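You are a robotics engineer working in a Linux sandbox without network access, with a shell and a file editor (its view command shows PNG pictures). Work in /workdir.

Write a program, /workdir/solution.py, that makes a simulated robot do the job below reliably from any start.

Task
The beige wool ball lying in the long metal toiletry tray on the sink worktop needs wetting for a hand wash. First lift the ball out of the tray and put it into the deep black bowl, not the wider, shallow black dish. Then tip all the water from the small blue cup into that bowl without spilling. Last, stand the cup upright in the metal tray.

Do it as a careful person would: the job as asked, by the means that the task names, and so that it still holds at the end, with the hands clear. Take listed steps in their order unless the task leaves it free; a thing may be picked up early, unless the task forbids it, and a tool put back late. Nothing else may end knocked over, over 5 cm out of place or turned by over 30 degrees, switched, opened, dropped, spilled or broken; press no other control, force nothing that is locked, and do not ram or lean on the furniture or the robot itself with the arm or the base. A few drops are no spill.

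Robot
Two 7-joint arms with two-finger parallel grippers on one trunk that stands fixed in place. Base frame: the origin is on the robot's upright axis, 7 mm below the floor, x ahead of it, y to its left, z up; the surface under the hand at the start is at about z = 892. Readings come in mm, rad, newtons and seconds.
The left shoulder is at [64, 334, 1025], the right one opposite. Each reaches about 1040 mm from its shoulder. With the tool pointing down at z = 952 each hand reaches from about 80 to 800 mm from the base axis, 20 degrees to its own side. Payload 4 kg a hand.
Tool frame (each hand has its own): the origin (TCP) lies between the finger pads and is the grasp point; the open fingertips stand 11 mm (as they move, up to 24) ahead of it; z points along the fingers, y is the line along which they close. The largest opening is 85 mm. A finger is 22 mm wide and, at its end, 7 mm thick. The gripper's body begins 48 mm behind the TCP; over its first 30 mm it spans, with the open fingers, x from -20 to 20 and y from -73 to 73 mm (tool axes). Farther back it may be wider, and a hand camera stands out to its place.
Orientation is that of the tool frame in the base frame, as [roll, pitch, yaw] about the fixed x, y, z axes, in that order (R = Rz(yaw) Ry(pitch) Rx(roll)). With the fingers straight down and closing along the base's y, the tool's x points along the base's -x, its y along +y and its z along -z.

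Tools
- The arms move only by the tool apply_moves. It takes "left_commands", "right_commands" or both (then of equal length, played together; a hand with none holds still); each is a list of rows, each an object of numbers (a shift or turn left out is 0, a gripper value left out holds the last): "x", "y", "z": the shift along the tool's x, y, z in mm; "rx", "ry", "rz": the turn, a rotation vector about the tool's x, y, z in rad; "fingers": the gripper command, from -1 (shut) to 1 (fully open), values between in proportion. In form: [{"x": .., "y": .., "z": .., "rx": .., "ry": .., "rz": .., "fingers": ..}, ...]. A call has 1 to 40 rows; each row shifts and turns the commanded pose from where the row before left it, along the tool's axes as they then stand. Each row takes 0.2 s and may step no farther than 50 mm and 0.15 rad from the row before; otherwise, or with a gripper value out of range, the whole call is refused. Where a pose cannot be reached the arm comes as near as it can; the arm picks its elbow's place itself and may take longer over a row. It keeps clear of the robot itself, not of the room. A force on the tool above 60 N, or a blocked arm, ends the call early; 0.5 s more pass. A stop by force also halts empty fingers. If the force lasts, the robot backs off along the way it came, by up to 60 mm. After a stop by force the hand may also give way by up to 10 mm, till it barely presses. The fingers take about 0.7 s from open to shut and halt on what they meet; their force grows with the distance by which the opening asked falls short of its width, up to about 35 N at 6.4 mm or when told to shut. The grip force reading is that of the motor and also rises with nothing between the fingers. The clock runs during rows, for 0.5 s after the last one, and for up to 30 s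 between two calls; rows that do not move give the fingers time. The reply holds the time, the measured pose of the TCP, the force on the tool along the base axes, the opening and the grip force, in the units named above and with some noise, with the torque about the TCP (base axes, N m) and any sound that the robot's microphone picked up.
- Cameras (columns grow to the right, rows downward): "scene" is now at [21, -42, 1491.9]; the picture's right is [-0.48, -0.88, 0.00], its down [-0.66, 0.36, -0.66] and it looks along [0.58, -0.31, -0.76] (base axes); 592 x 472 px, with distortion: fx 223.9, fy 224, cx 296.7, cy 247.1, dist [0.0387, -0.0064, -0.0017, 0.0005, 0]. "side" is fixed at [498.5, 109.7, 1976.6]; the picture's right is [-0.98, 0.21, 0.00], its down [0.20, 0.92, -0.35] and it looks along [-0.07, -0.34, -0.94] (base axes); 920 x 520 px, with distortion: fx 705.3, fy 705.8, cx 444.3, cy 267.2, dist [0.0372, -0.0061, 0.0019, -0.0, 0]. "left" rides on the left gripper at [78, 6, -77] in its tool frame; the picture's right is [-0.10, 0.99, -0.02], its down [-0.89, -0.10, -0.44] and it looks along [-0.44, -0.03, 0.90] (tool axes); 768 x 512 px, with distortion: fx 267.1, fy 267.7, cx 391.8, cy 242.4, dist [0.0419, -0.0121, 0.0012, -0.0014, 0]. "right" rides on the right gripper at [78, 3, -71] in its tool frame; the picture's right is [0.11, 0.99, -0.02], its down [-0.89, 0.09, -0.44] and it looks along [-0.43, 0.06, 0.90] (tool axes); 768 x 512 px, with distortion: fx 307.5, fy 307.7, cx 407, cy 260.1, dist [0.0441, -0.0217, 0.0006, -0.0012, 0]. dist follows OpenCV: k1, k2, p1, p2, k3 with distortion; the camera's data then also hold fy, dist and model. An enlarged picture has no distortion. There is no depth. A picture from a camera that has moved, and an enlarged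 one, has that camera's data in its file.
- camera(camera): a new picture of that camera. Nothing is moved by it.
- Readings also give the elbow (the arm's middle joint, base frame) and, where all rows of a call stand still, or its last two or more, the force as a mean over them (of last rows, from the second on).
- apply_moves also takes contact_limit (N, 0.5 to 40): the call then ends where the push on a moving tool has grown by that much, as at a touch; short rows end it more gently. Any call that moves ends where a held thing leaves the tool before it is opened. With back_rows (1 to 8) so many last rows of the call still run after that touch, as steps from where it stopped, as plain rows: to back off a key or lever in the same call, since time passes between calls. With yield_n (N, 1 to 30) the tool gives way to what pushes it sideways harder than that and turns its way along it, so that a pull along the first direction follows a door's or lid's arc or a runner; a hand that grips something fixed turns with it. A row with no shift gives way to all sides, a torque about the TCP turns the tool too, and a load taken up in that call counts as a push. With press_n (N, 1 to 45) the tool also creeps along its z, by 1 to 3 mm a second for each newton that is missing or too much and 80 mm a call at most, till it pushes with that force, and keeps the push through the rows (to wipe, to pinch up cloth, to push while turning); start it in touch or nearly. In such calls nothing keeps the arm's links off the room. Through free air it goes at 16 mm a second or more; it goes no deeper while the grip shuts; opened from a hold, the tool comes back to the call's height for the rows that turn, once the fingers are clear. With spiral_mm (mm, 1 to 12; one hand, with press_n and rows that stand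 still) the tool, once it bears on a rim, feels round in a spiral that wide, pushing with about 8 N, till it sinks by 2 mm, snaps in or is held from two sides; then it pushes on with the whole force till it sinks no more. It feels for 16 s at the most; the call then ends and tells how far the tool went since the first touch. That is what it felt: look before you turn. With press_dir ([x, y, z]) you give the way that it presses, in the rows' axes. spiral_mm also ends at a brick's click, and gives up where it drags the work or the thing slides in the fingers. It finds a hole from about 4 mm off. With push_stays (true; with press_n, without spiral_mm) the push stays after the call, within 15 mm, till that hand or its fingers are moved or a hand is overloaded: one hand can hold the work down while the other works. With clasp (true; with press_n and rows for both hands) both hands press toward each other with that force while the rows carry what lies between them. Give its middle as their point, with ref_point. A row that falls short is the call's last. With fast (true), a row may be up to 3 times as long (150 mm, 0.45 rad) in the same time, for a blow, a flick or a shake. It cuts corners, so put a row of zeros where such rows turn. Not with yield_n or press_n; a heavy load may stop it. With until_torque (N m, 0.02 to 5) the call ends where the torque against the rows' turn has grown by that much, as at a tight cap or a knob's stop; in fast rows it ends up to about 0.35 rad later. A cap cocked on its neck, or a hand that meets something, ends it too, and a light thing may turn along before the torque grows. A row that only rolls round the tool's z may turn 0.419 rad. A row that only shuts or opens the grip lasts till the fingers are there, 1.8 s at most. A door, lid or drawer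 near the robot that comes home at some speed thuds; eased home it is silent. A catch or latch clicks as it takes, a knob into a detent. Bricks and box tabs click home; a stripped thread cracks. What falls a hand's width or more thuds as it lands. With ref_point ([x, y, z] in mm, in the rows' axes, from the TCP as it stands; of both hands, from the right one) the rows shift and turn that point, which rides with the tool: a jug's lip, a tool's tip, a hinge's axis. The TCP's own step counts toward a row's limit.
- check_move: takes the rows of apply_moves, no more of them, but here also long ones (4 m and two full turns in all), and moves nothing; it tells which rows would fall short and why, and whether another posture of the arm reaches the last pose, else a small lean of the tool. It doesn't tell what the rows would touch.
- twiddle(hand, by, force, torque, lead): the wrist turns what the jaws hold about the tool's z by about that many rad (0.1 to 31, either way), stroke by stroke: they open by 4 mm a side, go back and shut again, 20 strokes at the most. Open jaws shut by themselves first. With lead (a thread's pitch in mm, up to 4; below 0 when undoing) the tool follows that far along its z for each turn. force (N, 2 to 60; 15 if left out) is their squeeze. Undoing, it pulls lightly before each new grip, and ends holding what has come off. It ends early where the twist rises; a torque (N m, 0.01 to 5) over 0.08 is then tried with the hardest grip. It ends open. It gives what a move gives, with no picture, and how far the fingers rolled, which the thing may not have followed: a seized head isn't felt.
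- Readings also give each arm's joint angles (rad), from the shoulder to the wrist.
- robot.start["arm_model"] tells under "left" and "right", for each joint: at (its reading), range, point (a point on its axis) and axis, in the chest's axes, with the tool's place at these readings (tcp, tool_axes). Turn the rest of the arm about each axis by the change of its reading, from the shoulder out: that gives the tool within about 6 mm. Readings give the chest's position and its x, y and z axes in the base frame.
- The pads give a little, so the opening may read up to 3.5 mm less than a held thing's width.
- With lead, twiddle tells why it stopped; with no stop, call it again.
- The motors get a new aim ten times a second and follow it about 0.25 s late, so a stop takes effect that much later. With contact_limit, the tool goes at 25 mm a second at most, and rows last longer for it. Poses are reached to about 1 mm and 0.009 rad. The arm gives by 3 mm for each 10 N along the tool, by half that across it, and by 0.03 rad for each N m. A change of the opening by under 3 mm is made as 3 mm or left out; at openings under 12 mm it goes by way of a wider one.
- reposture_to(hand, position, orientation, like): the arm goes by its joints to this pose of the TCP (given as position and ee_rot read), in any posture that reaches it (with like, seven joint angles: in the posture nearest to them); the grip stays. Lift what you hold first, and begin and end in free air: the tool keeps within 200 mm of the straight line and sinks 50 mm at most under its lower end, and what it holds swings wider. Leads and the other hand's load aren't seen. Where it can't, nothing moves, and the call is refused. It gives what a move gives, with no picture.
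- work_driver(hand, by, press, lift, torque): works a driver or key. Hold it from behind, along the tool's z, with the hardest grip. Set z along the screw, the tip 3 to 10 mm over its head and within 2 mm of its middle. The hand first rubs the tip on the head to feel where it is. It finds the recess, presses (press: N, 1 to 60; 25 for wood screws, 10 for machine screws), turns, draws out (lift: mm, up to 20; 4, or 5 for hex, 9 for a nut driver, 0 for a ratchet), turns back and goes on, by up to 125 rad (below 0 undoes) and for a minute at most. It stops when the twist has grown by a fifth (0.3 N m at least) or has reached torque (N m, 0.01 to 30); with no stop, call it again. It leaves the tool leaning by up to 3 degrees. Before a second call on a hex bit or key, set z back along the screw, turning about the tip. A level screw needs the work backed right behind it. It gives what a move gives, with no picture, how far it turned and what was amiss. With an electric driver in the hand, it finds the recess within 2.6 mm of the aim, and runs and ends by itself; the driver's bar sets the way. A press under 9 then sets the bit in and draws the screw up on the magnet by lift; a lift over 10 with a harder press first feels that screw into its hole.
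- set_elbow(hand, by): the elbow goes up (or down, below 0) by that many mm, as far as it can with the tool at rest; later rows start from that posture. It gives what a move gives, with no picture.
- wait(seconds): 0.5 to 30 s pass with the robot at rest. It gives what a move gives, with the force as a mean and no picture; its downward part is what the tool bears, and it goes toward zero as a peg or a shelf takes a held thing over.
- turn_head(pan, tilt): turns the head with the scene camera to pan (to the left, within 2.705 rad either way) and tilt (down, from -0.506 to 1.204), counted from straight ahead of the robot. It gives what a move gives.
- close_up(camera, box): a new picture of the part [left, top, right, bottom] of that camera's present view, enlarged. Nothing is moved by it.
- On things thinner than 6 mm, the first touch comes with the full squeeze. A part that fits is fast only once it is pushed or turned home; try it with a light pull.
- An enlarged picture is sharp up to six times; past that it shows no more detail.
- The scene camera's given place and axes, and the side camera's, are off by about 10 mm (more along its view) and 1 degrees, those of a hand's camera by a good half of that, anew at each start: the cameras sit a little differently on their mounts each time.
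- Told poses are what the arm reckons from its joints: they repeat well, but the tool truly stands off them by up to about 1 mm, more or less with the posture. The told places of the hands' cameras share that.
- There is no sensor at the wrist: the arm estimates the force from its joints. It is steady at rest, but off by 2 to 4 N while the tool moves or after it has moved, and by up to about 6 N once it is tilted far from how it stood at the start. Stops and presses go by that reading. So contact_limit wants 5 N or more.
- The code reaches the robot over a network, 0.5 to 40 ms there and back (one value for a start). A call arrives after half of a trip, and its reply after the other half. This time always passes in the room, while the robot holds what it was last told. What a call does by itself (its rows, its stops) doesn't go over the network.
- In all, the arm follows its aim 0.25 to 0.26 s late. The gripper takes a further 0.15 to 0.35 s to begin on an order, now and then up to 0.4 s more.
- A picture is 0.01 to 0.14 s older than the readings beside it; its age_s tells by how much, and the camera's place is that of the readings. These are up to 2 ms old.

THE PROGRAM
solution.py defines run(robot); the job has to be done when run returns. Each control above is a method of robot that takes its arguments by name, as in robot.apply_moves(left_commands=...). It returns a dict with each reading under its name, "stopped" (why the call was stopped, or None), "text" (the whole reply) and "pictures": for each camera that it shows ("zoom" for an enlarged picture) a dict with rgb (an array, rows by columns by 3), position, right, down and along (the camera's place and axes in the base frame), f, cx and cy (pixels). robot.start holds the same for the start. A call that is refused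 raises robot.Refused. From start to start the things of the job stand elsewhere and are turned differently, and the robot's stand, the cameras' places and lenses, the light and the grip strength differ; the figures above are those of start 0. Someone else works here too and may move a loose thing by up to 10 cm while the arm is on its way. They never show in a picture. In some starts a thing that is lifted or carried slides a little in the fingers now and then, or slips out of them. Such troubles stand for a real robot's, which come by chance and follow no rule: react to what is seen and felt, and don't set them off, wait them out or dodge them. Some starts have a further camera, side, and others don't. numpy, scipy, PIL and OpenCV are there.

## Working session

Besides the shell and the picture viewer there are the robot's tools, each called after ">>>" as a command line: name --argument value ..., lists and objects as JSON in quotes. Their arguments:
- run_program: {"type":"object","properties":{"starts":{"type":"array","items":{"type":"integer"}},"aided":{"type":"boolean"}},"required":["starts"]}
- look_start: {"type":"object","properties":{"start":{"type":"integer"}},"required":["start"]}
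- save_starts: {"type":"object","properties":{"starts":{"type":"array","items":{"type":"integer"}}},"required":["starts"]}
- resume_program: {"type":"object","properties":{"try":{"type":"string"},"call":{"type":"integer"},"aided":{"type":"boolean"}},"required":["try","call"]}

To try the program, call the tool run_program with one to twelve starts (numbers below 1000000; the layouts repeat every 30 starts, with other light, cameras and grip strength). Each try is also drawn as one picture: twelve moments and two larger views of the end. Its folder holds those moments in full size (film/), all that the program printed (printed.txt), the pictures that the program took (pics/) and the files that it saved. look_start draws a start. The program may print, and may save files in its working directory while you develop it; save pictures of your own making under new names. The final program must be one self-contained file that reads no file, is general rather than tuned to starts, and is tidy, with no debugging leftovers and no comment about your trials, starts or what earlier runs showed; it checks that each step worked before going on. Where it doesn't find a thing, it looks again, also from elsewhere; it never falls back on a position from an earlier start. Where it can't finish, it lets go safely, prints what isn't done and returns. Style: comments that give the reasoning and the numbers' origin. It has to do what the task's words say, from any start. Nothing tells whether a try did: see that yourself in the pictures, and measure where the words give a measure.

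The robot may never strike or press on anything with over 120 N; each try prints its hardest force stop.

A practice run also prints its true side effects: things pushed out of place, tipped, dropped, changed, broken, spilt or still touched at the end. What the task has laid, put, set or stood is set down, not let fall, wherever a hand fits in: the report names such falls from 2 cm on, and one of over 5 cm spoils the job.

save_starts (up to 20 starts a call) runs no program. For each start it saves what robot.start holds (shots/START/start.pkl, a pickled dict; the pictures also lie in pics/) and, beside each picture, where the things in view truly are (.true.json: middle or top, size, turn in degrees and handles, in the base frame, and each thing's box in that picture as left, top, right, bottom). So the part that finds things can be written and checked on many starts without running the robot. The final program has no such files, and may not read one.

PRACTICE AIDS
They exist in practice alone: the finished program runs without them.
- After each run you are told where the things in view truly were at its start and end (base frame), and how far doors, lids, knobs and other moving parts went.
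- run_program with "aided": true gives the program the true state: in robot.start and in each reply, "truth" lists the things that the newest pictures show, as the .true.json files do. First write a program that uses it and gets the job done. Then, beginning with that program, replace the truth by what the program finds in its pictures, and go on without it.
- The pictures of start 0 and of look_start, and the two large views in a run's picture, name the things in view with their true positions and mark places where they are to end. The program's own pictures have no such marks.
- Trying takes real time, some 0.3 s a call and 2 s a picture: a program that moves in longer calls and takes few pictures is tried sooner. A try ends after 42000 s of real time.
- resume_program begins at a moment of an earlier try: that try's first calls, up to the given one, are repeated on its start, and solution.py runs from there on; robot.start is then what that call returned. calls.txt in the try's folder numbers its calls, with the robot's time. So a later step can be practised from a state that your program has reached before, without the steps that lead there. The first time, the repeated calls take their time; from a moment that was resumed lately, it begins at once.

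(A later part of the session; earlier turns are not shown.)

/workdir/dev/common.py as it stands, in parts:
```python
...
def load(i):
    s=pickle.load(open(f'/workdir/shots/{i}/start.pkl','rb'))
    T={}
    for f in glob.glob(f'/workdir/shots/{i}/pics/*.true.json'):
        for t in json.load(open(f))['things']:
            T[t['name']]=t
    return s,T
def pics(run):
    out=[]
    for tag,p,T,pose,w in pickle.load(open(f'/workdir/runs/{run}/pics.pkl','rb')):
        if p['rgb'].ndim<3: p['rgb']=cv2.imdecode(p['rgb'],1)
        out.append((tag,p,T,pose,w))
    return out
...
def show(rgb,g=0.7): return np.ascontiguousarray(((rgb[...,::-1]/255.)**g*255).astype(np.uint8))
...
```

>>> run_program --starts '[600,601,602,603,604,605,606,607,608,609,610,611]'

```text
start 600: the program ran to its end; ended at 122 s after 69 calls; force stops 0; side effects: none; picture: runs/055_start600/film.png
truly, at the start (base frame, mm): wool dryer ball middle [801.0, -220.0, 928.0], turned -75.0 degrees; black bowl middle [416.0, -239.0, 933.0], turned 94.0 degrees; detergent cup middle [262.0, -272.0, 907.0], turned 138.0 degrees; silver tray middle [796.0, -310.0, 900.0], turned 178.0 degrees; hair dryer cord middle [325.0, -371.0, 916.0]; hair dryer stand middle [649.0, -382.0, 1166.0], turned 177.0 degrees; hair dryer middle [662.0, -373.0, 1460.0], turned 160.0 degrees
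truly, at the end (base frame, mm): wool dryer ball middle [406.0, -268.0, 929.0], turned -150.0 degrees; black bowl middle [416.0, -239.0, 933.0], turned 94.0 degrees; detergent cup middle [800.0, -242.0, 910.0], turned 176.0 degrees; silver tray middle [796.0, -310.0, 900.0], turned 178.0 degrees; faucet spout middle [782.0, 125.0, 990.0], turned to 0.0 degrees (shut -40.0, open 40.0); hair dryer middle [662.0, -373.0, 1460.0], turned 160.0 degrees; hair dryer stand middle [649.0, -382.0, 1166.0], turned 177.0 degrees; cold tap middle [837.0, 68.0, 932.0], turned to 0.0 degrees (shut 0.0, open 120.0); hair oil bottle middle [787.0, -338.0, 970.0], turned -112.0 degrees; hand cream tube middle [798.0, -397.0, 986.0], turned -127.0 degrees; hot tap middle [842.0, 187.0, 932.0], turned to 0.0 degrees (shut 0.0, open 120.0)
truly, parts that move: faucet spout turns from -40 (shut) to 40 (open) degrees: 0 at the start, 0 to 0 on the way, 0 at the end; cold tap turns from 0 (shut) to 120 (open) degrees: 0 at the start, 0 to 0 on the way, 0 at the end; hot tap turns from 0 (shut) to 120 (open) degrees: 0 at the start, 0 to 0 on the way, 0 at the end; hair drawer slides from 0 (shut) to 360 (open) mm: 0 at the start, 0 to 0 on the way, 0 at the end
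The job is done.

start 601: the program ran to its end; ended at 120 s after 69 calls; force stops 0; side effects: none; picture: runs/055_start601/film.png
truly, at the start (base frame, mm): wool dryer ball middle [813.0, -235.0, 907.0], turned 124.0 degrees; black bowl middle [443.0, -380.0, 912.0], turned -114.0 degrees; detergent cup middle [291.0, -191.0, 886.0], turned -20.0 degrees; silver tray middle [804.0, -325.0, 879.0], turned 178.0 degrees; hair dryer cord middle [338.0, -379.0, 895.0]; hair dryer switch middle [635.0, -392.0, 1439.0], slid to 0.0 (shut 0.0, open 23.0)
truly, at the end (base frame, mm): wool dryer ball middle [422.0, -398.0, 908.0], turned 49.0 degrees; black bowl middle [443.0, -380.0, 912.0], turned -114.0 degrees; detergent cup middle [807.0, -256.0, 890.0], turned 32.0 degrees; silver tray middle [804.0, -325.0, 879.0], turned 178.0 degrees; faucet spout middle [797.0, 109.0, 969.0], turned to 0.0 degrees (shut -40.0, open 40.0); hair dryer middle [672.0, -385.0, 1435.0], turned 159.0 degrees; hair dryer switch middle [635.0, -392.0, 1439.0], slid to 0.0 (shut 0.0, open 23.0); hair dryer stand middle [660.0, -394.0, 1144.0], turned 177.0 degrees; cold tap middle [851.0, 52.0, 911.0], turned to 0.0 degrees (shut 0.0, open 120.0); hair oil bottle middle [795.0, -353.0, 940.0], turned -112.0 degrees
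truly, parts that move: hair dryer switch slides from 0 (shut) to 23 (open) mm: 0 at the start, 0 to 0 on the way, 0 at the end; faucet spout turns from -40 (shut) to 40 (open) degrees: 0 at the start, 0 to 0 on the way, 0 at the end; cold tap turns from 0 (shut) to 120 (open) degrees: 0 at the start, 0 to 0 on the way, 0 at the end; hot tap turns from 0 (shut) to 120 (open) degrees: 0 at the start, 0 to 0 on the way, 0 at the end; hair drawer slides from 0 (shut) to 357 (open) mm: 0 at the start, 0 to 0 on the way, 0 at the end; washing machine power button slides from 0 (shut) to 4 (open) mm: -0 at the start, -0 to -0 on the way, -0 at the end
The job is done.

start 602: the program ran to its end; ended at 124 s after 69 calls; force stops 0; side effects: none; picture: runs/055_start602/film.png
truly, at the start (base frame, mm): wool dryer ball middle [905.0, -157.0, 990.0], turned -88.0 degrees; black bowl middle [594.0, -202.0, 995.0], turned -179.0 degrees; detergent cup middle [417.0, -111.0, 967.0], turned 97.0 degrees; silver tray middle [916.0, -234.0, 960.0], turned -179.0 degrees; hair dryer cord middle [418.0, -327.0, 977.0]; hair drawer middle [518.0, -256.0, 816.0], slid to 0.0 (shut 0.0, open 384.0); hair dryer stand middle [764.0, -320.0, 1244.0], turned -179.0 degrees
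truly, at the end (base frame, mm): wool dryer ball middle [599.0, -226.0, 991.0], turned -141.0 degrees; black bowl middle [594.0, -202.0, 995.0], turned -179.0 degrees; detergent cup middle [915.0, -161.0, 971.0], turned 137.0 degrees; silver tray middle [916.0, -234.0, 960.0], turned -179.0 degrees; hair dryer stand middle [764.0, -320.0, 1244.0], turned -179.0 degrees; hair dryer cord middle [418.0, -327.0, 977.0]; hair oil bottle middle [909.0, -265.0, 1025.0], turned -109.0 degrees; hair drawer middle [518.0, -256.0, 816.0], slid to 0.0 (shut 0.0, open 384.0); faucet spout middle [876.0, 229.0, 1056.0], turned to 0.0 degrees (shut -40.0, open 40.0); hand cream tube middle [924.0, -326.0, 1044.0], turned -124.0 degrees
truly, parts that move: hair drawer slides from 0 (shut) to 384 (open) mm: 0 at the start, 0 to 0 on the way, 0 at the end; faucet spout turns from -40 (shut) to 40 (open) degrees: 0 at the start, 0 to 0 on the way, 0 at the end; cold tap turns from 0 (shut) to 120 (open) degrees: 0 at the start, 0 to 0 on the way, 0 at the end; hot tap turns from 0 (shut) to 120 (open) degrees: 0 at the start, 0 to 0 on the way, 0 at the end
The job is done.

start 603: the program ran to its end; ended at 181 s after 113 calls; force stops 0; side effects: spilled 3 ml or g; something was spilt; picture: runs/055_start603/film.png
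truly, at the start (base frame, mm): wool dryer ball middle [899.0, -170.0, 988.0], turned 29.0 degrees; black bowl middle [539.0, -401.0, 993.0], turned 171.0 degrees; detergent cup middle [553.0, -196.0, 965.0], turned -2.0 degrees; silver tray middle [901.0, -246.0, 958.0], turned -175.0 degrees; hair dryer cord middle [412.0, -377.0, 975.0]; hair drawer middle [506.0, -298.0, 814.0], slid to 0.0 (shut 0.0, open 384.0); hair dryer stand middle [757.0, -343.0, 1242.0], turned -175.0 degrees
truly, at the end (base frame, mm): wool dryer ball middle [541.0, -432.0, 990.0], turned -9.0 degrees; black bowl middle [539.0, -401.0, 993.0], turned 171.0 degrees; detergent cup middle [895.0, -170.0, 969.0], turned 11.0 degrees; silver tray middle [902.0, -246.0, 958.0], turned -175.0 degrees; hair dryer stand middle [757.0, -343.0, 1242.0], turned -175.0 degrees; faucet spout middle [826.0, 212.0, 1054.0], turned to 0.0 degrees (shut -40.0, open 40.0); hair oil bottle middle [896.0, -277.0, 1027.0], turned -105.0 degrees; hair dryer cord middle [412.0, -377.0, 975.0]; cold tap middle [892.0, 160.0, 992.0], turned to 0.0 degrees (shut 0.0, open 120.0); hand cream tube middle [916.0, -337.0, 1055.0], turned -120.0 degrees
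truly, parts that move: hair drawer slides from 0 (shut) to 384 (open) mm: 0 at the start, 0 to 0 on the way, 0 at the end; faucet spout turns from -40 (shut) to 40 (open) degrees: 0 at the start, 0 to 0 on the way, 0 at the end; cold tap turns from 0 (shut) to 120 (open) degrees: 0 at the start, 0 to 0 on the way, 0 at the end; hot tap turns from 0 (shut) to 120 (open) degrees: 0 at the start, 0 to 0 on the way, 0 at the end; washing machine power button slides from 0 (shut) to 4 (open) mm: -0 at the start, -0 to -0 on the way, -0 at the end; hair dryer switch slides from 0 (shut) to 25 (open) mm: 0 at the start, 0 to 0 on the way, 0 at the end
Trouble: a move was stopped: stopped in row 8 (right hand): the held thing left the tool; the commanded pose is now the measured one
Trouble: the cup has slid down in the fingers
The job is done.

start 604: the program ran to its end; ended at 127 s after 69 calls; force stops 0; side effects: none; picture: runs/055_start604/film.png
truly, at the start (base frame, mm): wool dryer ball middle [775.0, -270.0, 920.0], turned 62.0 degrees; black bowl middle [452.0, -274.0, 925.0], turned 82.0 degrees; detergent cup middle [298.0, -203.0, 899.0], turned 6.0 degrees; silver tray middle [779.0, -338.0, 892.0], turned 177.0 degrees; hair dryer cord middle [312.0, -396.0, 908.0]; hair dryer switch middle [608.0, -409.0, 1450.0], slid to 0.0 (shut 0.0, open 23.0); hair dryer stand middle [632.0, -410.0, 1156.0], turned 177.0 degrees; hair dryer middle [645.0, -401.0, 1446.0], turned 159.0 degrees
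truly, at the end (base frame, mm): wool dryer ball middle [443.0, -300.0, 921.0], turned -2.0 degrees; black bowl middle [452.0, -274.0, 925.0], turned 82.0 degrees; detergent cup middle [783.0, -269.0, 903.0], turned 56.0 degrees; silver tray middle [779.0, -338.0, 892.0], turned 177.0 degrees; faucet spout middle [769.0, 90.0, 981.0], turned to 0.0 degrees (shut -40.0, open 40.0); cold tap middle [823.0, 34.0, 924.0], turned to 0.0 degrees (shut 0.0, open 120.0); hair dryer middle [645.0, -401.0, 1446.0], turned 159.0 degrees; hair dryer stand middle [632.0, -410.0, 1156.0], turned 177.0 degrees; hair dryer switch middle [608.0, -409.0, 1450.0], slid to 0.0 (shut 0.0, open 23.0); hair oil bottle middle [770.0, -366.0, 958.0], turned -113.0 degrees; hot tap middle [829.0, 151.0, 924.0], turned to 0.0 degrees (shut 0.0, open 120.0)
truly, parts that move: hair dryer switch slides from 0 (shut) to 23 (open) mm: 0 at the start, 0 to 0 on the way, 0 at the end; faucet spout turns from -40 (shut) to 40 (open) degrees: 0 at the start, 0 to 0 on the way, 0 at the end; cold tap turns from 0 (shut) to 120 (open) degrees: 0 at the start, 0 to 0 on the way, 0 at the end; hot tap turns from 0 (shut) to 120 (open) degrees: 0 at the start, 0 to 0 on the way, 0 at the end; hair drawer slides from 0 (shut) to 356 (open) mm: 0 at the start, 0 to 0 on the way, 0 at the end
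The job is done.

start 605: the program ran to its end; ended at 127 s after 69 calls; force stops 0; side effects: none; picture: runs/055_start605/film.png
truly, at the start (base frame, mm): wool dryer ball middle [804.0, -212.0, 940.0], turned 136.0 degrees; black bowl middle [509.0, -253.0, 945.0], turned 180.0 degrees; detergent cup middle [343.0, -229.0, 918.0], turned 140.0 degrees; silver tray middle [815.0, -288.0, 911.0], turned 180.0 degrees; hair dryer cord middle [341.0, -370.0, 927.0]; hair dryer switch middle [644.0, -367.0, 1483.0], slid to 0.0 (shut 0.0, open 23.0); hair dryer stand middle [670.0, -367.0, 1181.0], turned 180.0 degrees; hair dryer middle [682.0, -357.0, 1479.0], turned 162.0 degrees; face cloth middle [804.0, 465.0, 1071.0], its own corners [[819.0, 525.0, 1006.0], [759.0, 471.0, 1002.0], [789.0, 402.0, 1019.0], [844.0, 465.0, 1002.0]], 29% lying open
truly, at the end (base frame, mm): wool dryer ball middle [509.0, -281.0, 941.0], turned 77.0 degrees; black bowl middle [509.0, -253.0, 945.0], turned 180.0 degrees; detergent cup middle [815.0, -216.0, 922.0], turned -165.0 degrees; silver tray middle [815.0, -288.0, 911.0], turned 180.0 degrees; faucet spout middle [782.0, 152.0, 1003.0], turned to 0.0 degrees (shut -40.0, open 40.0); hair dryer stand middle [670.0, -367.0, 1181.0], turned 180.0 degrees; hair dryer middle [682.0, -357.0, 1479.0], turned 162.0 degrees; hair oil bottle middle [807.0, -317.0, 983.0], turned -110.0 degrees; cold tap middle [841.0, 97.0, 944.0], turned to 0.0 degrees (shut 0.0, open 120.0); hair dryer switch middle [644.0, -367.0, 1483.0], slid to 0.0 (shut 0.0, open 23.0); hand cream tube middle [821.0, -375.0, 991.0], turned -125.0 degrees
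truly, parts that move: hair dryer switch slides from 0 (shut) to 23 (open) mm: 0 at the start, 0 to 0 on the way, 0 at the end; faucet spout turns from -40 (shut) to 40 (open) degrees: 0 at the start, 0 to 0 on the way, 0 at the end; cold tap turns from 0 (shut) to 120 (open) degrees: 0 at the start, 0 to 0 on the way, 0 at the end; hot tap turns from 0 (shut) to 120 (open) degrees: 0 at the start, 0 to 0 on the way, 0 at the end; hair drawer slides from 0 (shut) to 365 (open) mm: 0 at the start, 0 to 0 on the way, 0 at the end
The job is done.

start 606: the program ran to its end; ended at 127 s after 69 calls; force stops 0; side effects: none; picture: runs/055_start606/film.png
truly, at the start (base frame, mm): wool dryer ball middle [937.0, -70.0, 1014.0], turned 0.0 degrees; black bowl middle [575.0, -333.0, 1019.0], turned 15.0 degrees; detergent cup middle [398.0, -146.0, 990.0], turned -118.0 degrees; silver tray middle [946.0, -166.0, 984.0], turned -171.0 degrees; hair dryer cord middle [452.0, -302.0, 1000.0]; hair drawer middle [546.0, -220.0, 836.0], slid to 0.0 (shut 0.0, open 393.0); hair dryer stand middle [804.0, -262.0, 1274.0], turned -174.0 degrees
truly, at the end (base frame, mm): wool dryer ball middle [583.0, -358.0, 1016.0], turned -48.0 degrees; black bowl middle [575.0, -333.0, 1019.0], turned 15.0 degrees; detergent cup middle [935.0, -93.0, 995.0], turned -79.0 degrees; silver tray middle [946.0, -166.0, 984.0], turned -171.0 degrees; hair dryer stand middle [804.0, -262.0, 1274.0], turned -174.0 degrees; hair dryer cord middle [452.0, -302.0, 1000.0]; hair drawer middle [546.0, -220.0, 836.0], slid to 0.0 (shut 0.0, open 393.0); hair oil bottle middle [943.0, -199.0, 1051.0], turned -101.0 degrees; hand cream tube middle [967.0, -259.0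, 1073.0], turned -116.0 degrees
truly, parts that move: hair drawer slides from 0 (shut) to 393 (open) mm: 0 at the start, 0 to 0 on the way, 0 at the end; cold tap turns from 0 (shut) to 120 (open) degrees: 0 at the start, 0 to 0 on the way, 0 at the end; faucet spout turns from -40 (shut) to 40 (open) degrees: 0 at the start, 0 to 0 on the way, 0 at the end
The job is done.

start 607: the program ran to its end; ended at 185 s after 113 calls; force stops 0; side effects: something was spilt; picture: runs/055_start607/film.png
truly, at the start (base frame, mm): wool dryer ball middle [818.0, -127.0, 895.0], turned 109.0 degrees; black bowl middle [533.0, -210.0, 899.0], turned -174.0 degrees; detergent cup middle [321.0, -216.0, 873.0], turned 18.0 degrees; silver tray middle [832.0, -219.0, 867.0], turned -174.0 degrees; hair dryer cord middle [382.0, -338.0, 882.0]; hair dryer switch middle [673.0, -307.0, 1418.0], slid to 0.0 (shut 0.0, open 23.0); hair dryer stand middle [698.0, -305.0, 1127.0], turned -174.0 degrees; faucet spout middle [757.0, 204.0, 955.0], turned to 0.0 degrees (shut -40.0, open 40.0); hair dryer middle [709.0, -294.0, 1414.0], turned 168.0 degrees
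truly, at the end (base frame, mm): wool dryer ball middle [518.0, -229.0, 896.0], turned 55.0 degrees; black bowl middle [533.0, -210.0, 899.0], turned -174.0 degrees; detergent cup middle [826.0, -152.0, 877.0], turned 48.0 degrees; silver tray middle [832.0, -219.0, 867.0], turned -174.0 degrees; hair dryer middle [709.0, -294.0, 1414.0], turned 168.0 degrees; hair dryer switch middle [673.0, -307.0, 1418.0], slid to 0.0 (shut 0.0, open 23.0); hair dryer stand middle [698.0, -305.0, 1127.0], turned -174.0 degrees; hair oil bottle middle [828.0, -248.0, 930.0], turned -104.0 degrees; faucet spout middle [757.0, 204.0, 955.0], turned to 0.0 degrees (shut -40.0, open 40.0); hand cream tube middle [847.0, -302.0, 951.0], turned -119.0 degrees; cold tap middle [818.0, 157.0, 898.0], turned to 0.0 degrees (shut 0.0, open 120.0)
truly, parts that move: hair dryer switch slides from 0 (shut) to 23 (open) mm: 0 at the start, 0 to 0 on the way, 0 at the end; faucet spout turns from -40 (shut) to 40 (open) degrees: 0 at the start, 0 to 0 on the way, 0 at the end; cold tap turns from 0 (shut) to 120 (open) degrees: 0 at the start, 0 to 0 on the way, 0 at the end; hot tap turns from 0 (shut) to 120 (open) degrees: 0 at the start, 0 to 0 on the way, 0 at the end; hair drawer slides from 0 (shut) to 352 (open) mm: 0 at the start, 0 to 0 on the way, 0 at the end
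Trouble: a move was stopped: stopped in row 10 (right hand): the held thing left the tool; the commanded pose is now the measured one
Trouble: the cup has slid down in the fingers
The job is done.

start 608: the program ran to its end; ended at 121 s after 69 calls; force stops 0; side effects: none; picture: runs/055_start608/film.png
truly, at the start (base frame, mm): wool dryer ball middle [873.0, -67.0, 1013.0], turned 66.0 degrees; black bowl middle [563.0, -138.0, 1018.0], turned -174.0 degrees; detergent cup middle [347.0, -124.0, 989.0], turned 165.0 degrees; silver tray middle [896.0, -143.0, 982.0], turned -173.0 degrees; hair dryer cord middle [397.0, -284.0, 999.0]; hair drawer middle [491.0, -201.0, 835.0], slid to 0.0 (shut 0.0, open 393.0); hair dryer stand middle [749.0, -241.0, 1273.0], turned -174.0 degrees; faucet spout middle [806.0, 329.0, 1080.0], turned to 0.0 degrees (shut -40.0, open 40.0)
truly, at the end (base frame, mm): wool dryer ball middle [562.0, -149.0, 1014.0], turned 30.0 degrees; black bowl middle [563.0, -138.0, 1018.0], turned -174.0 degrees; detergent cup middle [884.0, -72.0, 993.0], turned -162.0 degrees; silver tray middle [896.0, -143.0, 982.0], turned -173.0 degrees; hair dryer stand middle [749.0, -241.0, 1273.0], turned -174.0 degrees; hair oil bottle middle [891.0, -175.0, 1054.0], turned -103.0 degrees; hair dryer cord middle [397.0, -284.0, 999.0]; hand cream tube middle [914.0, -236.0, 1079.0], turned -118.0 degrees; hair drawer middle [491.0, -201.0, 835.0], slid to 0.0 (shut 0.0, open 393.0); hair dryer switch middle [721.0, -243.0, 1597.0], slid to 0.0 (shut 0.0, open 25.0); hair dryer middle [761.0, -228.0, 1592.0], turned 169.0 degrees
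truly, parts that move: hair drawer slides from 0 (shut) to 393 (open) mm: 0 at the start, 0 to 0 on the way, 0 at the end; faucet spout turns from -40 (shut) to 40 (open) degrees: 0 at the start, 0 to 0 on the way, 0 at the end; hair dryer switch slides from 0 (shut) to 25 (open) mm: 0 at the start, 0 to 0 on the way, 0 at the end; cold tap turns from 0 (shut) to 120 (open) degrees: 0 at the start, 0 to 0 on the way, 0 at the end
The job is done.

start 609: the program ran to its end; ended at 119 s after 72 calls; force stops 0; side effects: none; picture: runs/055_start609/film.png
truly, at the start (base frame, mm): wool dryer ball middle [885.0, -240.0, 1033.0], turned -24.0 degrees; black bowl middle [555.0, -244.0, 1038.0], turned 173.0 degrees; detergent cup middle [378.0, -170.0, 1009.0], turned 104.0 degrees; silver tray middle [887.0, -321.0, 1002.0], turned 173.0 degrees; hair dryer cord middle [356.0, -352.0, 1019.0]; hair dryer stand middle [717.0, -390.0, 1300.0], turned 173.0 degrees; hair drawer middle [469.0, -290.0, 850.0], slid to 0.0 (shut 0.0, open 404.0); hair oil bottle middle [875.0, -352.0, 1074.0], turned -117.0 degrees; hand cream tube middle [882.0, -418.0, 1096.0], turned -132.0 degrees
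truly, at the end (base frame, mm): wool dryer ball middle [585.0, -270.0, 1035.0], turned -64.0 degrees; black bowl middle [555.0, -244.0, 1038.0], turned 174.0 degrees; detergent cup middle [896.0, -245.0, 1013.0], turned 128.0 degrees; silver tray middle [887.0, -321.0, 1002.0], turned 173.0 degrees; hair dryer stand middle [717.0, -390.0, 1300.0], turned 173.0 degrees; faucet spout middle [908.0, 167.0, 1103.0], turned to 0.0 degrees (shut -40.0, open 40.0); hair dryer cord middle [356.0, -352.0, 1019.0]; hair oil bottle middle [875.0, -352.0, 1074.0], turned -117.0 degrees; hair drawer middle [469.0, -290.0, 850.0], slid to 0.0 (shut 0.0, open 404.0); cold tap middle [965.0, 99.0, 1037.0], turned to 0.0 degrees (shut 0.0, open 120.0)
truly, parts that move: hair drawer slides from 0 (shut) to 404 (open) mm: 0 at the start, 0 to 0 on the way, 0 at the end; faucet spout turns from -40 (shut) to 40 (open) degrees: 0 at the start, 0 to 0 on the way, 0 at the end; cold tap turns from 0 (shut) to 120 (open) degrees: 0 at the start, 0 to 0 on the way, 0 at the end
The job is done.

start 610: the program ran to its end; ended at 130 s after 69 calls; force stops 0; side effects: none; picture: runs/055_start610/film.png
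truly, at the start (base frame, mm): wool dryer ball middle [750.0, -256.0, 888.0], turned -63.0 degrees; black bowl middle [403.0, -346.0, 892.0], turned 69.0 degrees; detergent cup middle [236.0, -272.0, 867.0], turned 35.0 degrees; silver tray middle [749.0, -323.0, 861.0], turned 178.0 degrees; hair dryer switch middle [587.0, -383.0, 1401.0], slid to 0.0 (shut 0.0, open 22.0); hair dryer cord middle [300.0, -369.0, 876.0]; hair dryer middle [623.0, -376.0, 1397.0], turned 159.0 degrees; faucet spout middle [746.0, 100.0, 947.0], turned to 0.0 degrees (shut -40.0, open 40.0); hair dryer stand middle [611.0, -384.0, 1116.0], turned 177.0 degrees
truly, at the end (base frame, mm): wool dryer ball middle [408.0, -374.0, 889.0], turned -111.0 degrees; black bowl middle [403.0, -346.0, 892.0], turned 69.0 degrees; detergent cup middle [751.0, -256.0, 871.0], turned 104.0 degrees; silver tray middle [749.0, -323.0, 861.0], turned 178.0 degrees; hair dryer middle [623.0, -376.0, 1397.0], turned 159.0 degrees; faucet spout middle [746.0, 100.0, 947.0], turned to 0.0 degrees (shut -40.0, open 40.0); hair dryer switch middle [587.0, -383.0, 1401.0], slid to 0.0 (shut 0.0, open 22.0); cold tap middle [798.0, 45.0, 892.0], turned to 0.0 degrees (shut 0.0, open 120.0); hair dryer stand middle [611.0, -384.0, 1116.0], turned 177.0 degrees; hair oil bottle middle [741.0, -350.0, 928.0], turned -112.0 degrees; hot tap middle [805.0, 159.0, 892.0], turned to 0.0 degrees (shut 0.0, open 120.0)
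truly, parts that move: hair dryer switch slides from 0 (shut) to 22 (open) mm: 0 at the start, 0 to 0 on the way, 0 at the end; faucet spout turns from -40 (shut) to 40 (open) degrees: 0 at the start, 0 to 0 on the way, 0 at the end; cold tap turns from 0 (shut) to 120 (open) degrees: 0 at the start, 0 to 0 on the way, 0 at the end; hot tap turns from 0 (shut) to 120 (open) degrees: 0 at the start, 0 to 0 on the way, 0 at the end; hair drawer slides from 0 (shut) to 345 (open) mm: 0 at the start, 0 to 0 on the way, 0 at the end; washing machine power button slides from 0 (shut) to 4 (open) mm: -0 at the start, -0 to -0 on the way, -0 at the end
The job is done.

start 611: the program ran to its end; ended at 130 s after 82 calls; force stops 0; side effects: none; picture: runs/055_start611/film.png
truly, at the start (base frame, mm): wool dryer ball middle [805.0, -277.0, 915.0], turned 109.0 degrees; black bowl middle [512.0, -293.0, 919.0], turned 176.0 degrees; detergent cup middle [282.0, -190.0, 894.0], turned 150.0 degrees; silver tray middle [806.0, -348.0, 887.0], turned 176.0 degrees; hair dryer cord middle [341.0, -394.0, 903.0]; hair dryer stand middle [660.0, -415.0, 1149.0], turned 176.0 degrees; hair dryer middle [672.0, -406.0, 1438.0], turned 158.0 degrees
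truly, at the end (base frame, mm): wool dryer ball middle [504.0, -315.0, 917.0], turned 31.0 degrees; black bowl middle [512.0, -293.0, 919.0], turned 176.0 degrees; detergent cup middle [809.0, -280.0, 897.0], turned -175.0 degrees; silver tray middle [806.0, -348.0, 887.0], turned 176.0 degrees; faucet spout middle [805.0, 81.0, 976.0], turned to 0.0 degrees (shut -40.0, open 40.0); hair dryer middle [672.0, -406.0, 1438.0], turned 158.0 degrees; cold tap middle [858.0, 24.0, 919.0], turned to 0.0 degrees (shut 0.0, open 120.0); hair dryer stand middle [660.0, -415.0, 1149.0], turned 176.0 degrees; hair oil bottle middle [796.0, -375.0, 955.0], turned -114.0 degrees; hot tap middle [866.0, 141.0, 919.0], turned to 0.0 degrees (shut 0.0, open 120.0)
truly, parts that move: faucet spout turns from -40 (shut) to 40 (open) degrees: 0 at the start, 0 to 0 on the way, 0 at the end; cold tap turns from 0 (shut) to 120 (open) degrees: 0 at the start, 0 to 0 on the way, 0 at the end; hot tap turns from 0 (shut) to 120 (open) degrees: 0 at the start, 0 to 0 on the way, 0 at the end; hair drawer slides from 0 (shut) to 354 (open) mm: 0 at the start, 0 to 0 on the way, 0 at the end
Trouble: a move was stopped: stopped in row 6 (right hand): the held thing left the tool; the commanded pose is now the measured one
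The job is done.
```

```bash
cd /workdir/runs; grep -v '@' 055_start603/log.txt | cut -c1-190 | tail -n +10; ls 055_start603 055_start603/film
```

```text
5 survey.look_round 31.4 w 85.1 0.0 F [ 2.1 -0.5  0.4] p [ 525.   15. 1191.]
6 survey.look_round 33.8 w 85.1 0.0 F [ 1.4 -0.2  0.4] p [ 600.  -80. 1200.]
fingers [0.79 0.79] [ 1.5  0.  -9. ]
cord [ 478 -380  176  -26  -21    0] 31.547695
== survey True t 33.8 cpu 6.3 top 949.3449200577722
   ball [ 901.9 -167.8  952.8   35.5] 0.83 None bowl [ 538.4 -401.   949.3   93.9] 0.61 None cup [ 552.7 -195.8  949.3   35.4] 0.95 None tray [ 904.9 -241.4  949.3  289.5   96.1] 0.81 None
  plan: #59 of 32/96 cost 0.3 head -20 tilt 45 room [168.  29.  29. 146. 258. 180. 171.] play 0.49 miss 0.0 travel 1.6
7 move_ball.pick_up.approach 44.5 w 85.1 0.1 F [1.1 0.5 0.2] p [ 856. -150. 1108.]
  track ball stayed 1.00 [-2.1 -0.3  0.   0. ] moved 1.00 [-2.1 -0.3  0.   0. ] false 0.41 err None
  plan: #0 of 1/1 cost 0.1 head -20 tilt 45 room [168.  29.  30. 147. 267. 348. 172.] play 0.50 miss 0.0 travel 0.4
8 move_ball.pick_up 46.3 w 85.1 0.1 F [ 2.4 -0.2 -0.3] p [ 868. -155. 1040.]
  track ball stayed 1.00 [-1.6 -0.5  0.   0. ] moved 1.00 [-1.6 -0.5  0.   0. ] false 0.34 err None
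  plan: #92 of 119/288 cost 3.6 head -90 tilt 30 room [  7.  53.  78.  31. 260. 243.] play 0.35 miss 0.0 travel 2.8
9 move_ball.approach 59.3 w 43.2 21.9 F [ 1.9  0.2 -0.2] p [ 537. -307. 1099.]
  track bowl stayed 0.43 [-2.3  2.4  0.   0. ] moved 0.43 [-2.3  2.4  0.   0. ] false 0.29 err None
  plan: #20 of 28/36 cost 3.2 head -90 tilt 30 room [  7.  88. 349.  31. 266. 242.] play 0.35 miss 0.0 travel 1.2
10 move_ball.mind_bowl 63.1 w 43.2 21.9 F [ 1.7  2.1 -0.7] p [ 551. -385. 1056.]
  track bowl stayed 0.22 [0.9 3.2 0.  0. ] moved 0.25 [ -0.5 -55.3   0.    0. ] false 0.25
11 move_ball 73.0 w 81.5 0.1 F [ 2.8 -0.9 -0.4] p [ 537. -307. 1101.]
  track bowl stayed 0.48 [-2.7  0.9  0.   0. ] moved 0.48 [-2.7  1.   0.   0. ] false 0.15 err None
  track ball stayed 0.37 [12.2 -8.3 -8.4  0. ] moved 1.00 [19.6 -7.  -8.4  0. ] false 0.41 err None
== move_ball True t 73.0 cpu 1.7 top 949.4320938522211
  plan: #5 of 9/12 cost 0.3 head -60 tilt 55 room [ 48. 108. 364.  62. 231. 171.] play 0.25 miss 0.0 travel 1.3
12 pour.pick_up.approach 78.0 w 85.1 0.2 F [2.5 1.  0.5] p [ 533. -164. 1106.]
  track cup stayed 1.00 [ 0.6 -0.5  0.   0. ] moved 1.00 [ 0.6 -0.5  0.   0. ] false 0.12 err None
  plan: #0 of 1/1 cost 0.1 head -60 tilt 55 room [ 91. 146. 364. 197. 232. 172.] play 0.39 miss 0.0 travel 0.5
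13 pour.pick_up 79.8 w 85.1 0.0 F [2.4 0.5 0.6] p [ 540. -174. 1018.]
  track cup stayed 1.00 [0.5 0.7 0.  0. ] moved 1.00 [0.5 0.7 0.  0. ] false 0.09 err None
14 pour.pick_up 84.3 w 73.3 30.7 F [2.8 1.6 1.1] p [ 550. -192.  974.]
15 pour.pick_up.check_hold 86.1 w 73.3 30.3 F [ 1.8  0.7 -0.5] p [ 550. -192.  999.]
  in hand [0.1 0.  0.6] bare 0.36
  plan: #28 of 53/84 cost 4.6 head -75 tilt 55 room [  6.  65. 326.  32. 237. 182.] play 0.34 miss 0.0 travel 4.6
TROUBLE a move was stopped: stopped in row 8 (right hand): the held thing left the tool; the commanded pose is now the measured one
16 pour.find_again 92.3 w 85.1 0.0 F [ 1.6 -0.3 -1. ] p [ 532. -163. 1142.]
  track cup stayed 0.97 [   4.7    3.8 -115.8    0. ] moved 0.97 [   4.8    3.9 -115.8    0. ] false 0.15 err None
  plan: #5 of 9/12 cost 0.1 head -60 tilt 55 room [ 93. 145. 360. 197. 230. 167.] play 0.33 miss 0.0 travel 0.6
17 pour.pick_up.approach 95.5 w 85.1 0.1 F [2.1 1.  0. ] p [ 537. -161. 1106.]
  track cup stayed 0.99 [-0.4  0.1  0.   0. ] moved 0.99 [-0.4  0.1  0.   0. ] false 0.12 err None
  plan: #0 of 1/1 cost 0.1 head -60 tilt 55 room [ 93. 145. 360. 199. 230. 172.] play 0.39 miss 0.0 travel 0.5
18 pour.pick_up 97.3 w 85.1 0.0 F [2.7 0.6 0.5] p [ 544. -172. 1018.]
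  track cup stayed 1.00 [ 0.1 -0.2  0.   0. ] moved 1.00 [ 0.1 -0.2  0.   0. ] false 0.13 err None
19 pour.pick_up 101.9 w 72.9 25.7 F [2.4 0.3 1.5] p [ 554. -189.  974.]
20 pour.pick_up.check_hold 103.7 w 72.3 25.6 F [ 2.6  1.5 -1.4] p [ 554. -189.  998.]
  in hand [  0.4   0.1 -10.2] bare 0.23
TROUBLE the cup has slid down in the fingers
21 pour.find_again.look_round 112.9 w 85.1 0.0 F [ 2.3 -0.6 -0.3] p [ 330. -165. 1247.]
22 pour.find_again.look_round 115.1 w 85.1 0.0 F [ 1.5 -1.1  1.3] p [ 341. -154. 1236.]
23 pour.find_again.look_round 117.2 w 85.1 0.1 F [0.4 0.1 0.8] p [ 410. -154. 1226.]
24 pour.find_again.look_round 119.8 w 85.1 0.0 F [1.7 0.5 0.5] p [ 439. -174. 1236.]
25 pour.find_again.look_round 122.1 w 85.1 0.1 F [2.4 0.  0.2] p [ 555.  -59. 1206.]
26 pour.find_again.look_round 124.1 w 85.1 0.1 F [2.2 0.  0.8] p [ 525.   -9. 1206.]
27 pour.find_again.look_round 126.5 w 85.1 0.1 F [ 1.2 -1.1 -0.2] p [ 600. -103. 1217.]
  track bowl stayed 0.55 [-0.3  0.3  0.   0. ] moved 0.55 [-0.3  0.4  0.   0. ] false 0.27 err None
  track cup stayed 0.94 [-1.3  0.6  0.1  0. ] moved 0.94 [-1.3  0.6  0.1  0. ] false 0.31 err None
  plan: #7 of 9/12 cost 0.3 head -40 tilt 55 room [ 80. 160. 329. 185. 233. 158.] play 0.66 miss 0.0 travel 1.7
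28 pour.pick_up.approach 131.7 w 85.1 0.0 F [ 2.9 -0.3  1.2] p [ 527. -170. 1106.]
  track cup stayed 1.00 [ 0.3 -0.   0.   0. ] moved 1.00 [ 0.3 -0.   0.   0. ] false 0.10 err None
  plan: #0 of 1/1 cost 0.1 head -40 tilt 55 room [ 80. 160. 368. 185. 236. 166.] play 0.66 miss 0.0 travel 0.5
29 pour.pick_up 133.6 w 85.1 0.0 F [1.9 0.  1.1] p [ 537. -176. 1017.]
  track cup stayed 1.00 [ 0.6 -0.2  0.   0. ] moved 1.00 [ 0.6 -0.2  0.   0. ] false 0.14 err None
30 pour.pick_up 139.2 w 71.6 31.7 F [1.4 0.6 1.2] p [ 552. -191.  974.]
31 pour.pick_up.check_hold 141.0 w 71.6 31.2 F [ 3.2 -0.2 -1.2] p [ 552. -191. 1000.]
  in hand [0.  0.1 0.4] bare 0.42
  plan: #28 of 53/84 cost 4.5 head -75 tilt 55 room [  6.  64. 325.  33. 239. 173.] play 0.32 miss 0.0 travel 5.0
32 pour.approach.check_hold 147.2 w 71.6 31.1 F [ 1.9  1.8 -1.2] p [ 497. -251. 1091.]
  in hand [-0.1 -0.1  0.5] bare -0.17
33 pour.approach 147.2 w 71.6 31.1 F [ 1.9  1.8 -1.2] p [ 497. -251. 1091.]
  track bowl stayed 0.48 [-0.7  1.7  0.   0. ] moved 0.28 [-109.5  -57.3    0.     0. ] false 0.28 err None
  plan: #4 of 12/12 cost 4.3 head -75 tilt 46 room [  6.  64. 325.  33. 247. 189.] play 0.32 miss 0.0 travel 4.0
   drop inside beside [ 2. 26. 20.]
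34 pour.mind_bowl 150.2 w 70.0 27.2 F [ 1.6  1.8 -0.8] p [ 549. -339. 1092.]
  track bowl stayed 0.30 [-1.   1.5  0.   0. ] moved 0.23 [  1.3 -45.2   0.    0. ] false 0.23
35 pour.check_hold 165.9 w 69.6 25.6 F [ 2.4 -0.3  0.9] p [ 496. -252. 1092.]
  in hand [ 0.5 -0.9  3.5] bare 0.52
== pour True t 165.9 cpu 7.4 top 949.7650778615844
  plan: #3 of 9/13 cost 0.4 head -25 tilt 55 room [ 68.  34.  36. 113. 227. 186.] play 0.34 miss 0.0 travel 2.2
36 stand_cup.approach.check_hold 169.9 w 69.6 26.0 F [ 1.8 -0.6  0.2] p [ 680.  -68. 1097.]
  in hand [ 0.8 -0.4  3.2] bare 1.06
37 stand_cup.approach 169.9 w 69.6 26.0 F [ 1.8 -0.6  0.2] p [ 680.  -68. 1097.]
  track tray stayed 0.73 [-2.3 -2.   0.4  0.   0.2] moved 0.73 [-2.3 -2.   0.4  0.   0.2] false 0.47 err None
  plan: #0 of 1/1 cost 0.2 head -25 tilt 55 room [184.  34.  36. 160. 251. 211.] play 0.76 miss 0.0 travel 1.0
38 stand_cup.check_hold 175.8 w 69.6 24.8 F [ 1.4 -1.1  2. ] p [ 891. -168.  973.]
  in hand [-0.4  0.  10.1] bare 1.25
39 stand_cup 180.9 w 85.1 0.1 F [ 1.2  0.4 -0.5] p [ 601.  -80. 1202.]
  track cup stayed 0.92 [ 1.5 -0.6 -9.   0. ] moved 0.93 [ 1.2 -0.2 -9.   0. ] false 0.37 err None
== stand_cup True t 180.9 cpu 0.7 top 949.7650778615844
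055_start603:
calls.txt
film
film.png
log.txt
pics
pics.pkl
printed.txt
solution.py

055_start603/film:
00_0s.png
01_18s.png
02_41s.png
03_52s.png
04_65s.png
05_80s.png
06_97s.png
07_110s.png
08_124s.png
09_139s.png
10_167s.png
11_181s.png
```

```bash
cd /workdir/runs; grep -v '@' 055_start607/log.txt | grep -v 'plan:\|track' | cut -c1-190 | tail -n +10; echo; grep -v '@' 055_start611/log.txt | grep -v 'plan:\|track' | cut -c1-190 | tail -n +12
```

```text
cord [ 459 -348  175  -26  -23    0] 36.884483
== survey True t 36.5 cpu 6.6 top 859.0842076652355
   ball [ 817.1 -130.   862.6   33. ] 0.95 None bowl [ 533.1 -212.6  859.1   87.6] 0.89 None cup [ 321.6 -217.1  859.1   32.8] 0.89 None tray [ 834.3 -220.7  859.1  267.9   97.8] 0.97 None
7 move_ball.pick_up.approach 47.5 w 85.2 0.1 F [-2.   1.8  1.9] p [ 775. -114. 1020.]
8 move_ball.pick_up 49.2 w 85.2 0.0 F [0.9 1.1 2.9] p [ 787. -118.  949.]
9 move_ball.approach 62.9 w 38.5 17.4 F [ 3.3 -0.4  0.9] p [ 534. -123. 1001.]
10 move_ball.mind_bowl 65.2 w 38.5 17.6 F [1.9 0.4 0.6] p [ 533. -192.  959.]
11 move_ball 73.4 w 75.5 0.0 F [-1.2 -1.3 -0.6] p [ 533. -125. 1002.]
== move_ball True t 73.4 cpu 2.0 top 858.2792421503566
12 pour.pick_up.approach 78.0 w 85.2 0.1 F [ 0.7 -0.5  2.2] p [ 328. -180. 1015.]
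13 pour.pick_up 79.9 w 85.2 0.1 F [ 0.5 -0.9  2.3] p [ 325. -194.  926.]
14 pour.pick_up 84.7 w 66.8 26.1 F [-0.8  0.1  2.5] p [ 322. -213.  884.]
15 pour.pick_up.check_hold 87.1 w 66.0 31.2 F [ 0.2 -1.8 -1.4] p [ 322. -213.  908.]
  in hand [-0.3  0.9 -0.5] bare -0.36
TROUBLE a move was stopped: stopped in row 10 (right hand): the held thing left the tool; the commanded pose is now the measured one
16 pour.find_again 93.0 w 76.0 0.1 F [ 0.  -2.9  0.5] p [ 332. -170. 1049.]
17 pour.pick_up.approach 97.3 w 85.2 0.1 F [ 0.1 -1.8  2.2] p [ 319. -164. 1015.]
18 pour.pick_up 99.2 w 85.2 0.0 F [ 1.2 -0.3  1.4] p [ 320. -176.  928.]
19 pour.pick_up 103.8 w 67.2 27.8 F [0.7 0.3 3.1] p [ 320. -197.  884.]
20 pour.pick_up.check_hold 105.7 w 67.2 28.7 F [ 1.1 -1.8 -2.1] p [ 320. -197.  909.]
  in hand [  0.1   0.2 -13.8] bare -0.19
TROUBLE the cup has slid down in the fingers
21 pour.find_again.look_round 115.3 w 76.0 0.0 F [-0.2  0.7 -0.6] p [ 330. -164. 1247.]
22 pour.find_again.look_round 117.5 w 76.0 0.1 F [ 0.1  0.2 -1.4] p [ 340. -154. 1235.]
23 pour.find_again.look_round 119.6 w 76.0 0.1 F [-0.7  0.2  0.2] p [ 410. -154. 1226.]
24 pour.find_again.look_round 122.2 w 76.0 0.0 F [-1.3  2.   1.5] p [ 440. -174. 1236.]
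25 pour.find_again.look_round 124.4 w 76.0 0.1 F [-1.2 -0.4  0.4] p [ 556.  -60. 1206.]
26 pour.find_again.look_round 126.4 w 76.0 0.0 F [ 0.7  1.2 -0.1] p [ 524.   -9. 1208.]
27 pour.find_again.look_round 128.9 w 76.0 0.1 F [-0.1  2.5 -0.8] p [ 600. -105. 1216.]
28 pour.pick_up.approach 135.5 w 84.8 0.0 F [1.7 0.7 1.6] p [ 308. -168. 1016.]
29 pour.pick_up 137.5 w 84.8 0.0 F [0.9 0.  1.7] p [ 311. -178.  927.]
30 pour.pick_up 143.1 w 64.8 31.7 F [-0.5 -0.3 -0.8] p [ 319. -196.  884.]
31 pour.pick_up.check_hold 144.9 w 64.8 31.5 F [-1.9 -0.1 -2.8] p [ 318. -197.  908.]
  in hand [-0.4  0.  -0.3] bare -0.24
32 pour.approach.check_hold 151.3 w 64.8 31.5 F [0.8 1.2 0.6] p [ 404. -137.  995.]
  in hand [ 0.1  0.2 -0.4] bare 0.12
33 pour.approach 151.3 w 64.8 31.5 F [0.8 1.2 0.6] p [ 404. -137.  995.]
   drop inside beside [-10.  35.  25.]
34 pour.mind_bowl 154.8 w 64.8 31.2 F [-1.2  2.2 -1. ] p [ 523. -188.  995.]
35 pour.check_hold 171.0 w 64.0 29.6 F [1.3 0.  0.9] p [ 405. -137.  994.]
  in hand [ 0.4 -0.3  1.5] bare 0.87
== pour True t 171.0 cpu 6.4 top 858.7921147226609
36 stand_cup.approach.check_hold 174.4 w 64.0 29.3 F [-0.1  1.3  0.6] p [ 608.  -54. 1000.]
  in hand [ 0.5  0.8 -0.7] bare 0.86
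37 stand_cup.approach 174.4 w 64.0 29.3 F [-0.1  1.3  0.6] p [ 608.  -54. 1000.]
38 stand_cup.check_hold 180.1 w 64.0 29.7 F [1.3 1.9 1.1] p [ 822. -152.  888.]
  in hand [ 0.2 -0.3  2. ] bare 1.01
39 stand_cup 185.4 w 76.8 0.0 F [2.5 1.2 1.7] p [ 601.  -79. 1201.]
== stand_cup True t 185.4 cpu 0.5 top 858.7921147226609

   ball [ 805.9 -276.   881.4   32.8] 0.95 None bowl [ 511.9 -293.   877.9   88.6] 0.87 None cup [ 282.5 -188.9  877.9   32.8] 0.96 None tray [ 810.3 -346.5  877.9  268.3   88.1] 0.90 None
7 move_ball.pick_up.approach 37.5 w 85.2 0.0 F [-0.7  0.6 -0.9] p [ 767. -254. 1039.]
8 move_ball.pick_up 39.2 w 85.2 0.0 F [-1.1  0.   0.5] p [ 778. -260.  968.]
9 move_ball.approach 52.1 w 39.2 16.2 F [0.3 1.5 1.2] p [ 534. -209. 1022.]
10 move_ball.mind_bowl 54.5 w 39.2 15.9 F [-1.2  1.5  0.7] p [ 517. -273.  979.]
11 move_ball 62.4 w 75.2 0.1 F [-1.   0.9  0.3] p [ 534. -207. 1022.]
== move_ball True t 62.4 cpu 1.7 top 877.6199681215629
12 pour.pick_up.approach 67.3 w 85.2 0.1 F [-0.8  0.9  0.2] p [ 276. -153. 1034.]
13 pour.pick_up 69.2 w 85.2 0.0 F [0.6 0.7 1.6] p [ 277. -164.  946.]
14 pour.pick_up 73.9 w 67.6 28.0 F [-0.8  1.1  2.2] p [ 281. -185.  902.]
TROUBLE a move was stopped: stopped in row 6 (right hand): the held thing left the tool; the commanded pose is now the measured one
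15 pour.find_again 79.3 w 77.6 0.3 F [-1.3  1.4  1.5] p [ 276. -153. 1028.]
16 pour.pick_up.approach 82.9 w 85.2 0.1 F [-1.2  1.6  0.9] p [ 277. -154. 1035.]
17 pour.pick_up 84.7 w 85.2 0.1 F [-1.   1.1 -0.5] p [ 279. -168.  946.]
18 pour.pick_up 89.2 w 66.8 24.3 F [-0.8  1.7  2. ] p [ 283. -187.  903.]
19 pour.pick_up.check_hold 91.0 w 66.8 24.8 F [-1.5  2.   0.4] p [ 283. -186.  928.]
  in hand [ 1.1 -0.1 -3.9] bare 0.11
20 pour.approach.check_hold 96.7 w 66.8 24.6 F [-1.4  2.1  0.3] p [ 406. -187. 1015.]
  in hand [-0.6 -1.   3.9] bare 0.08
21 pour.approach 96.7 w 66.8 24.6 F [-1.4  2.1  0.3] p [ 406. -187. 1015.]
   drop inside beside [-15.  35.  30.]
22 pour.mind_bowl 100.1 w 66.8 24.8 F [-0.5  1.6 -1. ] p [ 508. -272. 1016.]
23 pour.check_hold 115.9 w 65.6 29.2 F [-0.5  0.9  0.3] p [ 406. -187. 1016.]
  in hand [-1.2 -0.6  3.4] bare 0.99
== pour True t 115.9 cpu 3.0 top 878.3265341338761
24 stand_cup.approach.check_hold 119.1 w 65.6 29.0 F [-1.   1.4  0.8] p [ 617. -142. 1020.]
  in hand [-1.2 -1.   3.1] bare 1.08
25 stand_cup.approach 119.1 w 65.6 29.0 F [-1.   1.4  0.8] p [ 617. -142. 1020.]
26 stand_cup.check_hold 124.8 w 65.6 28.8 F [-1.4  2.4  0.3] p [ 807. -278.  906.]
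  in hand [-1.8 -0.6  3.9] bare 1.17
27 stand_cup 130.3 w 77.2 0.1 F [-0.5  0.8 -0.4] p [ 601.  -81. 1201.]
== stand_cup True t 130.3 cpu 0.6 top 878.3265341338761
```

```bash
cd /workdir/runs; for d in $(ls -d 0[2-5]*_start*); do [ -f $d/printed.txt ] && grep -q -i 'left the tool\|slid\|in the hand' $d/printed.txt && echo "$d: $(grep -i 'left the tool\|slid\|in the hand' $d/printed.txt | cut -c1-90 | tr '\n' '|')"; done; for r in $(ls | cut -c1-3 | sort -u); do n=$(grep -l 'pour.pick_up.check_hold' ${r}_*/log.txt 2>/dev/null | wc -l); [ $n -gt 0 ] && echo -n "$r:$n "; done; echo; grep -n '' 055_start603/calls.txt | sed -n 46,58p | cut -c1-260
```

```text
020_start36: TROUBLE a move was stopped: stopped in row 5 (right hand): the held thing left the tool; t|
023_start0: Trouble: a move was stopped: stopped in row 6 (right hand): the held thing left the tool; |
023_start6: Trouble: a move was stopped: stopped in row 6 (right hand): the held thing left the tool; |
026_start13: Trouble: a move was stopped: stopped in row 9 (right hand): the held thing left the tool; |
026_start19: Trouble: the cup has slid down in the fingers|
026_start36: Trouble: the ball isn't in the hand|Trouble: a move was stopped: stopped in row 5 (right hand): the held thing left the tool; |
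026_start8: Trouble: a move was stopped: stopped in row 6 (right hand): the held thing left the tool; |
027_start4: Trouble: a move was stopped: stopped in row 6 (right hand): the held thing left the tool; |
034_start60: Trouble: a move was stopped: stopped in row 2 (right hand): the held thing left the tool; |
037_start303: Trouble: a move was stopped: stopped in row 6 (right hand): the held thing left the tool; |Trouble: a move was stopped: stopped in row 3 (right hand): the held thing left the tool; |Trouble: a move was stopped: stopped in row 6 (right hand): the held thing left the tool; |Trouble: a move was stopped: stopped in row 8 (right hand): the held thing left the tool; |Trouble: a move was stopped: stopped in row 5 (right hand): the held thing left the tool; |Trouble: a move was stopped: stopped in row 6 (right hand): the held thing left the tool; |
037_start313: Trouble: a move was stopped: stopped in row 4 (right hand): the held thing left the tool; |
037_start314: Trouble: the cup has slid down in the fingers|
039_start303: a move was stopped: stopped in row 3 (right hand): the held thing left the tool; the comma|a move was stopped: stopped in row 5 (right hand): the held thing left the tool; the comma|
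040_start313: Trouble: a move was stopped: stopped in row 6 (right hand): the held thing left the tool; |
040_start36: Trouble: the cup has slid down in the fingers|
040_start6: Trouble: the cup has slid down in the fingers|
048_start6: Trouble: the cup has slid down in the fingers|
049_start341: Trouble: the cup has slid down in the fingers|
050_start458: Trouble: the cup has slid down in the fingers|
055_start603: Trouble: a move was stopped: stopped in row 8 (right hand): the held thing left the tool; |Trouble: the cup has slid down in the fingers|
055_start607: Trouble: a move was stopped: stopped in row 10 (right hand): the held thing left the tool;|Trouble: the cup has slid down in the fingers|
055_start611: Trouble: a move was stopped: stopped in row 6 (right hand): the held thing left the tool; |
023:2 025:6 026:8 027:10 031:8 034:6 036:5 040:8 046:6 048:4 049:12 050:6 055:12 
46:46 84.3 s apply_moves
47:47 84.3 s camera
48:48 86.1 s apply_moves
49:49 86.2 s camera
50:50 88.8 s apply_moves
51:51 90.3 s apply_moves
52:52 92.3 s apply_moves
53:53 92.3 s camera
54:54 93.2 s set_elbow
55:55 94.1 s apply_moves
56:56 95.5 s apply_moves
57:57 95.5 s camera
58:58 97.3 s apply_moves
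```

```bash
cd /workdir/dev; ls ../runs/055_start603/pics | head -40 | tr '\n' ' '; cat > q.py <<'E'
from common import *
ims=[]
for r,ks in (('603',(14,15,16,19,20)),('607',(14,15,16,19,20)),('611',(14,15,18,19,20))):
    P=pickle.load(open(f'/workdir/runs/055_start{r}/pics.pkl','rb'))
    row=[]
    for k in ks:
        im=show(cv2.imdecode(P[k][1]['rgb'],1))[100:,130:670].copy();im=cv2.resize(im,(380,290));cv2.putText(im,f'{r} {k}',(5,20),0,0.6,(0,255,255),1);row.append(im)
    ims.append(np.hstack(row))
cv2.imwrite('z.png',np.vstack(ims))
E
python3 q.py
```

```text
000_left.json 000_left.png 000_right.json 000_right.png 000_scene.json 000_scene.png 000_side.json 000_side.png 009_right.json 009_right.png 011_right.json 011_right.png 014_right.json 014_right.png 016_right.json 016_right.png 018_right.json 018_right.png 021_right.json 021_right.png 023_right.json 023_right.png 028_right.json 028_right.png 031_right.json 031_right.png 039_right.json 039_right.png 041_right.json 041_right.png 048_right.json 048_right.png 052_right.json 052_right.png 055_right.json 055_right.png 058_right.json 058_right.png 061_right.json 061_right.png 
```

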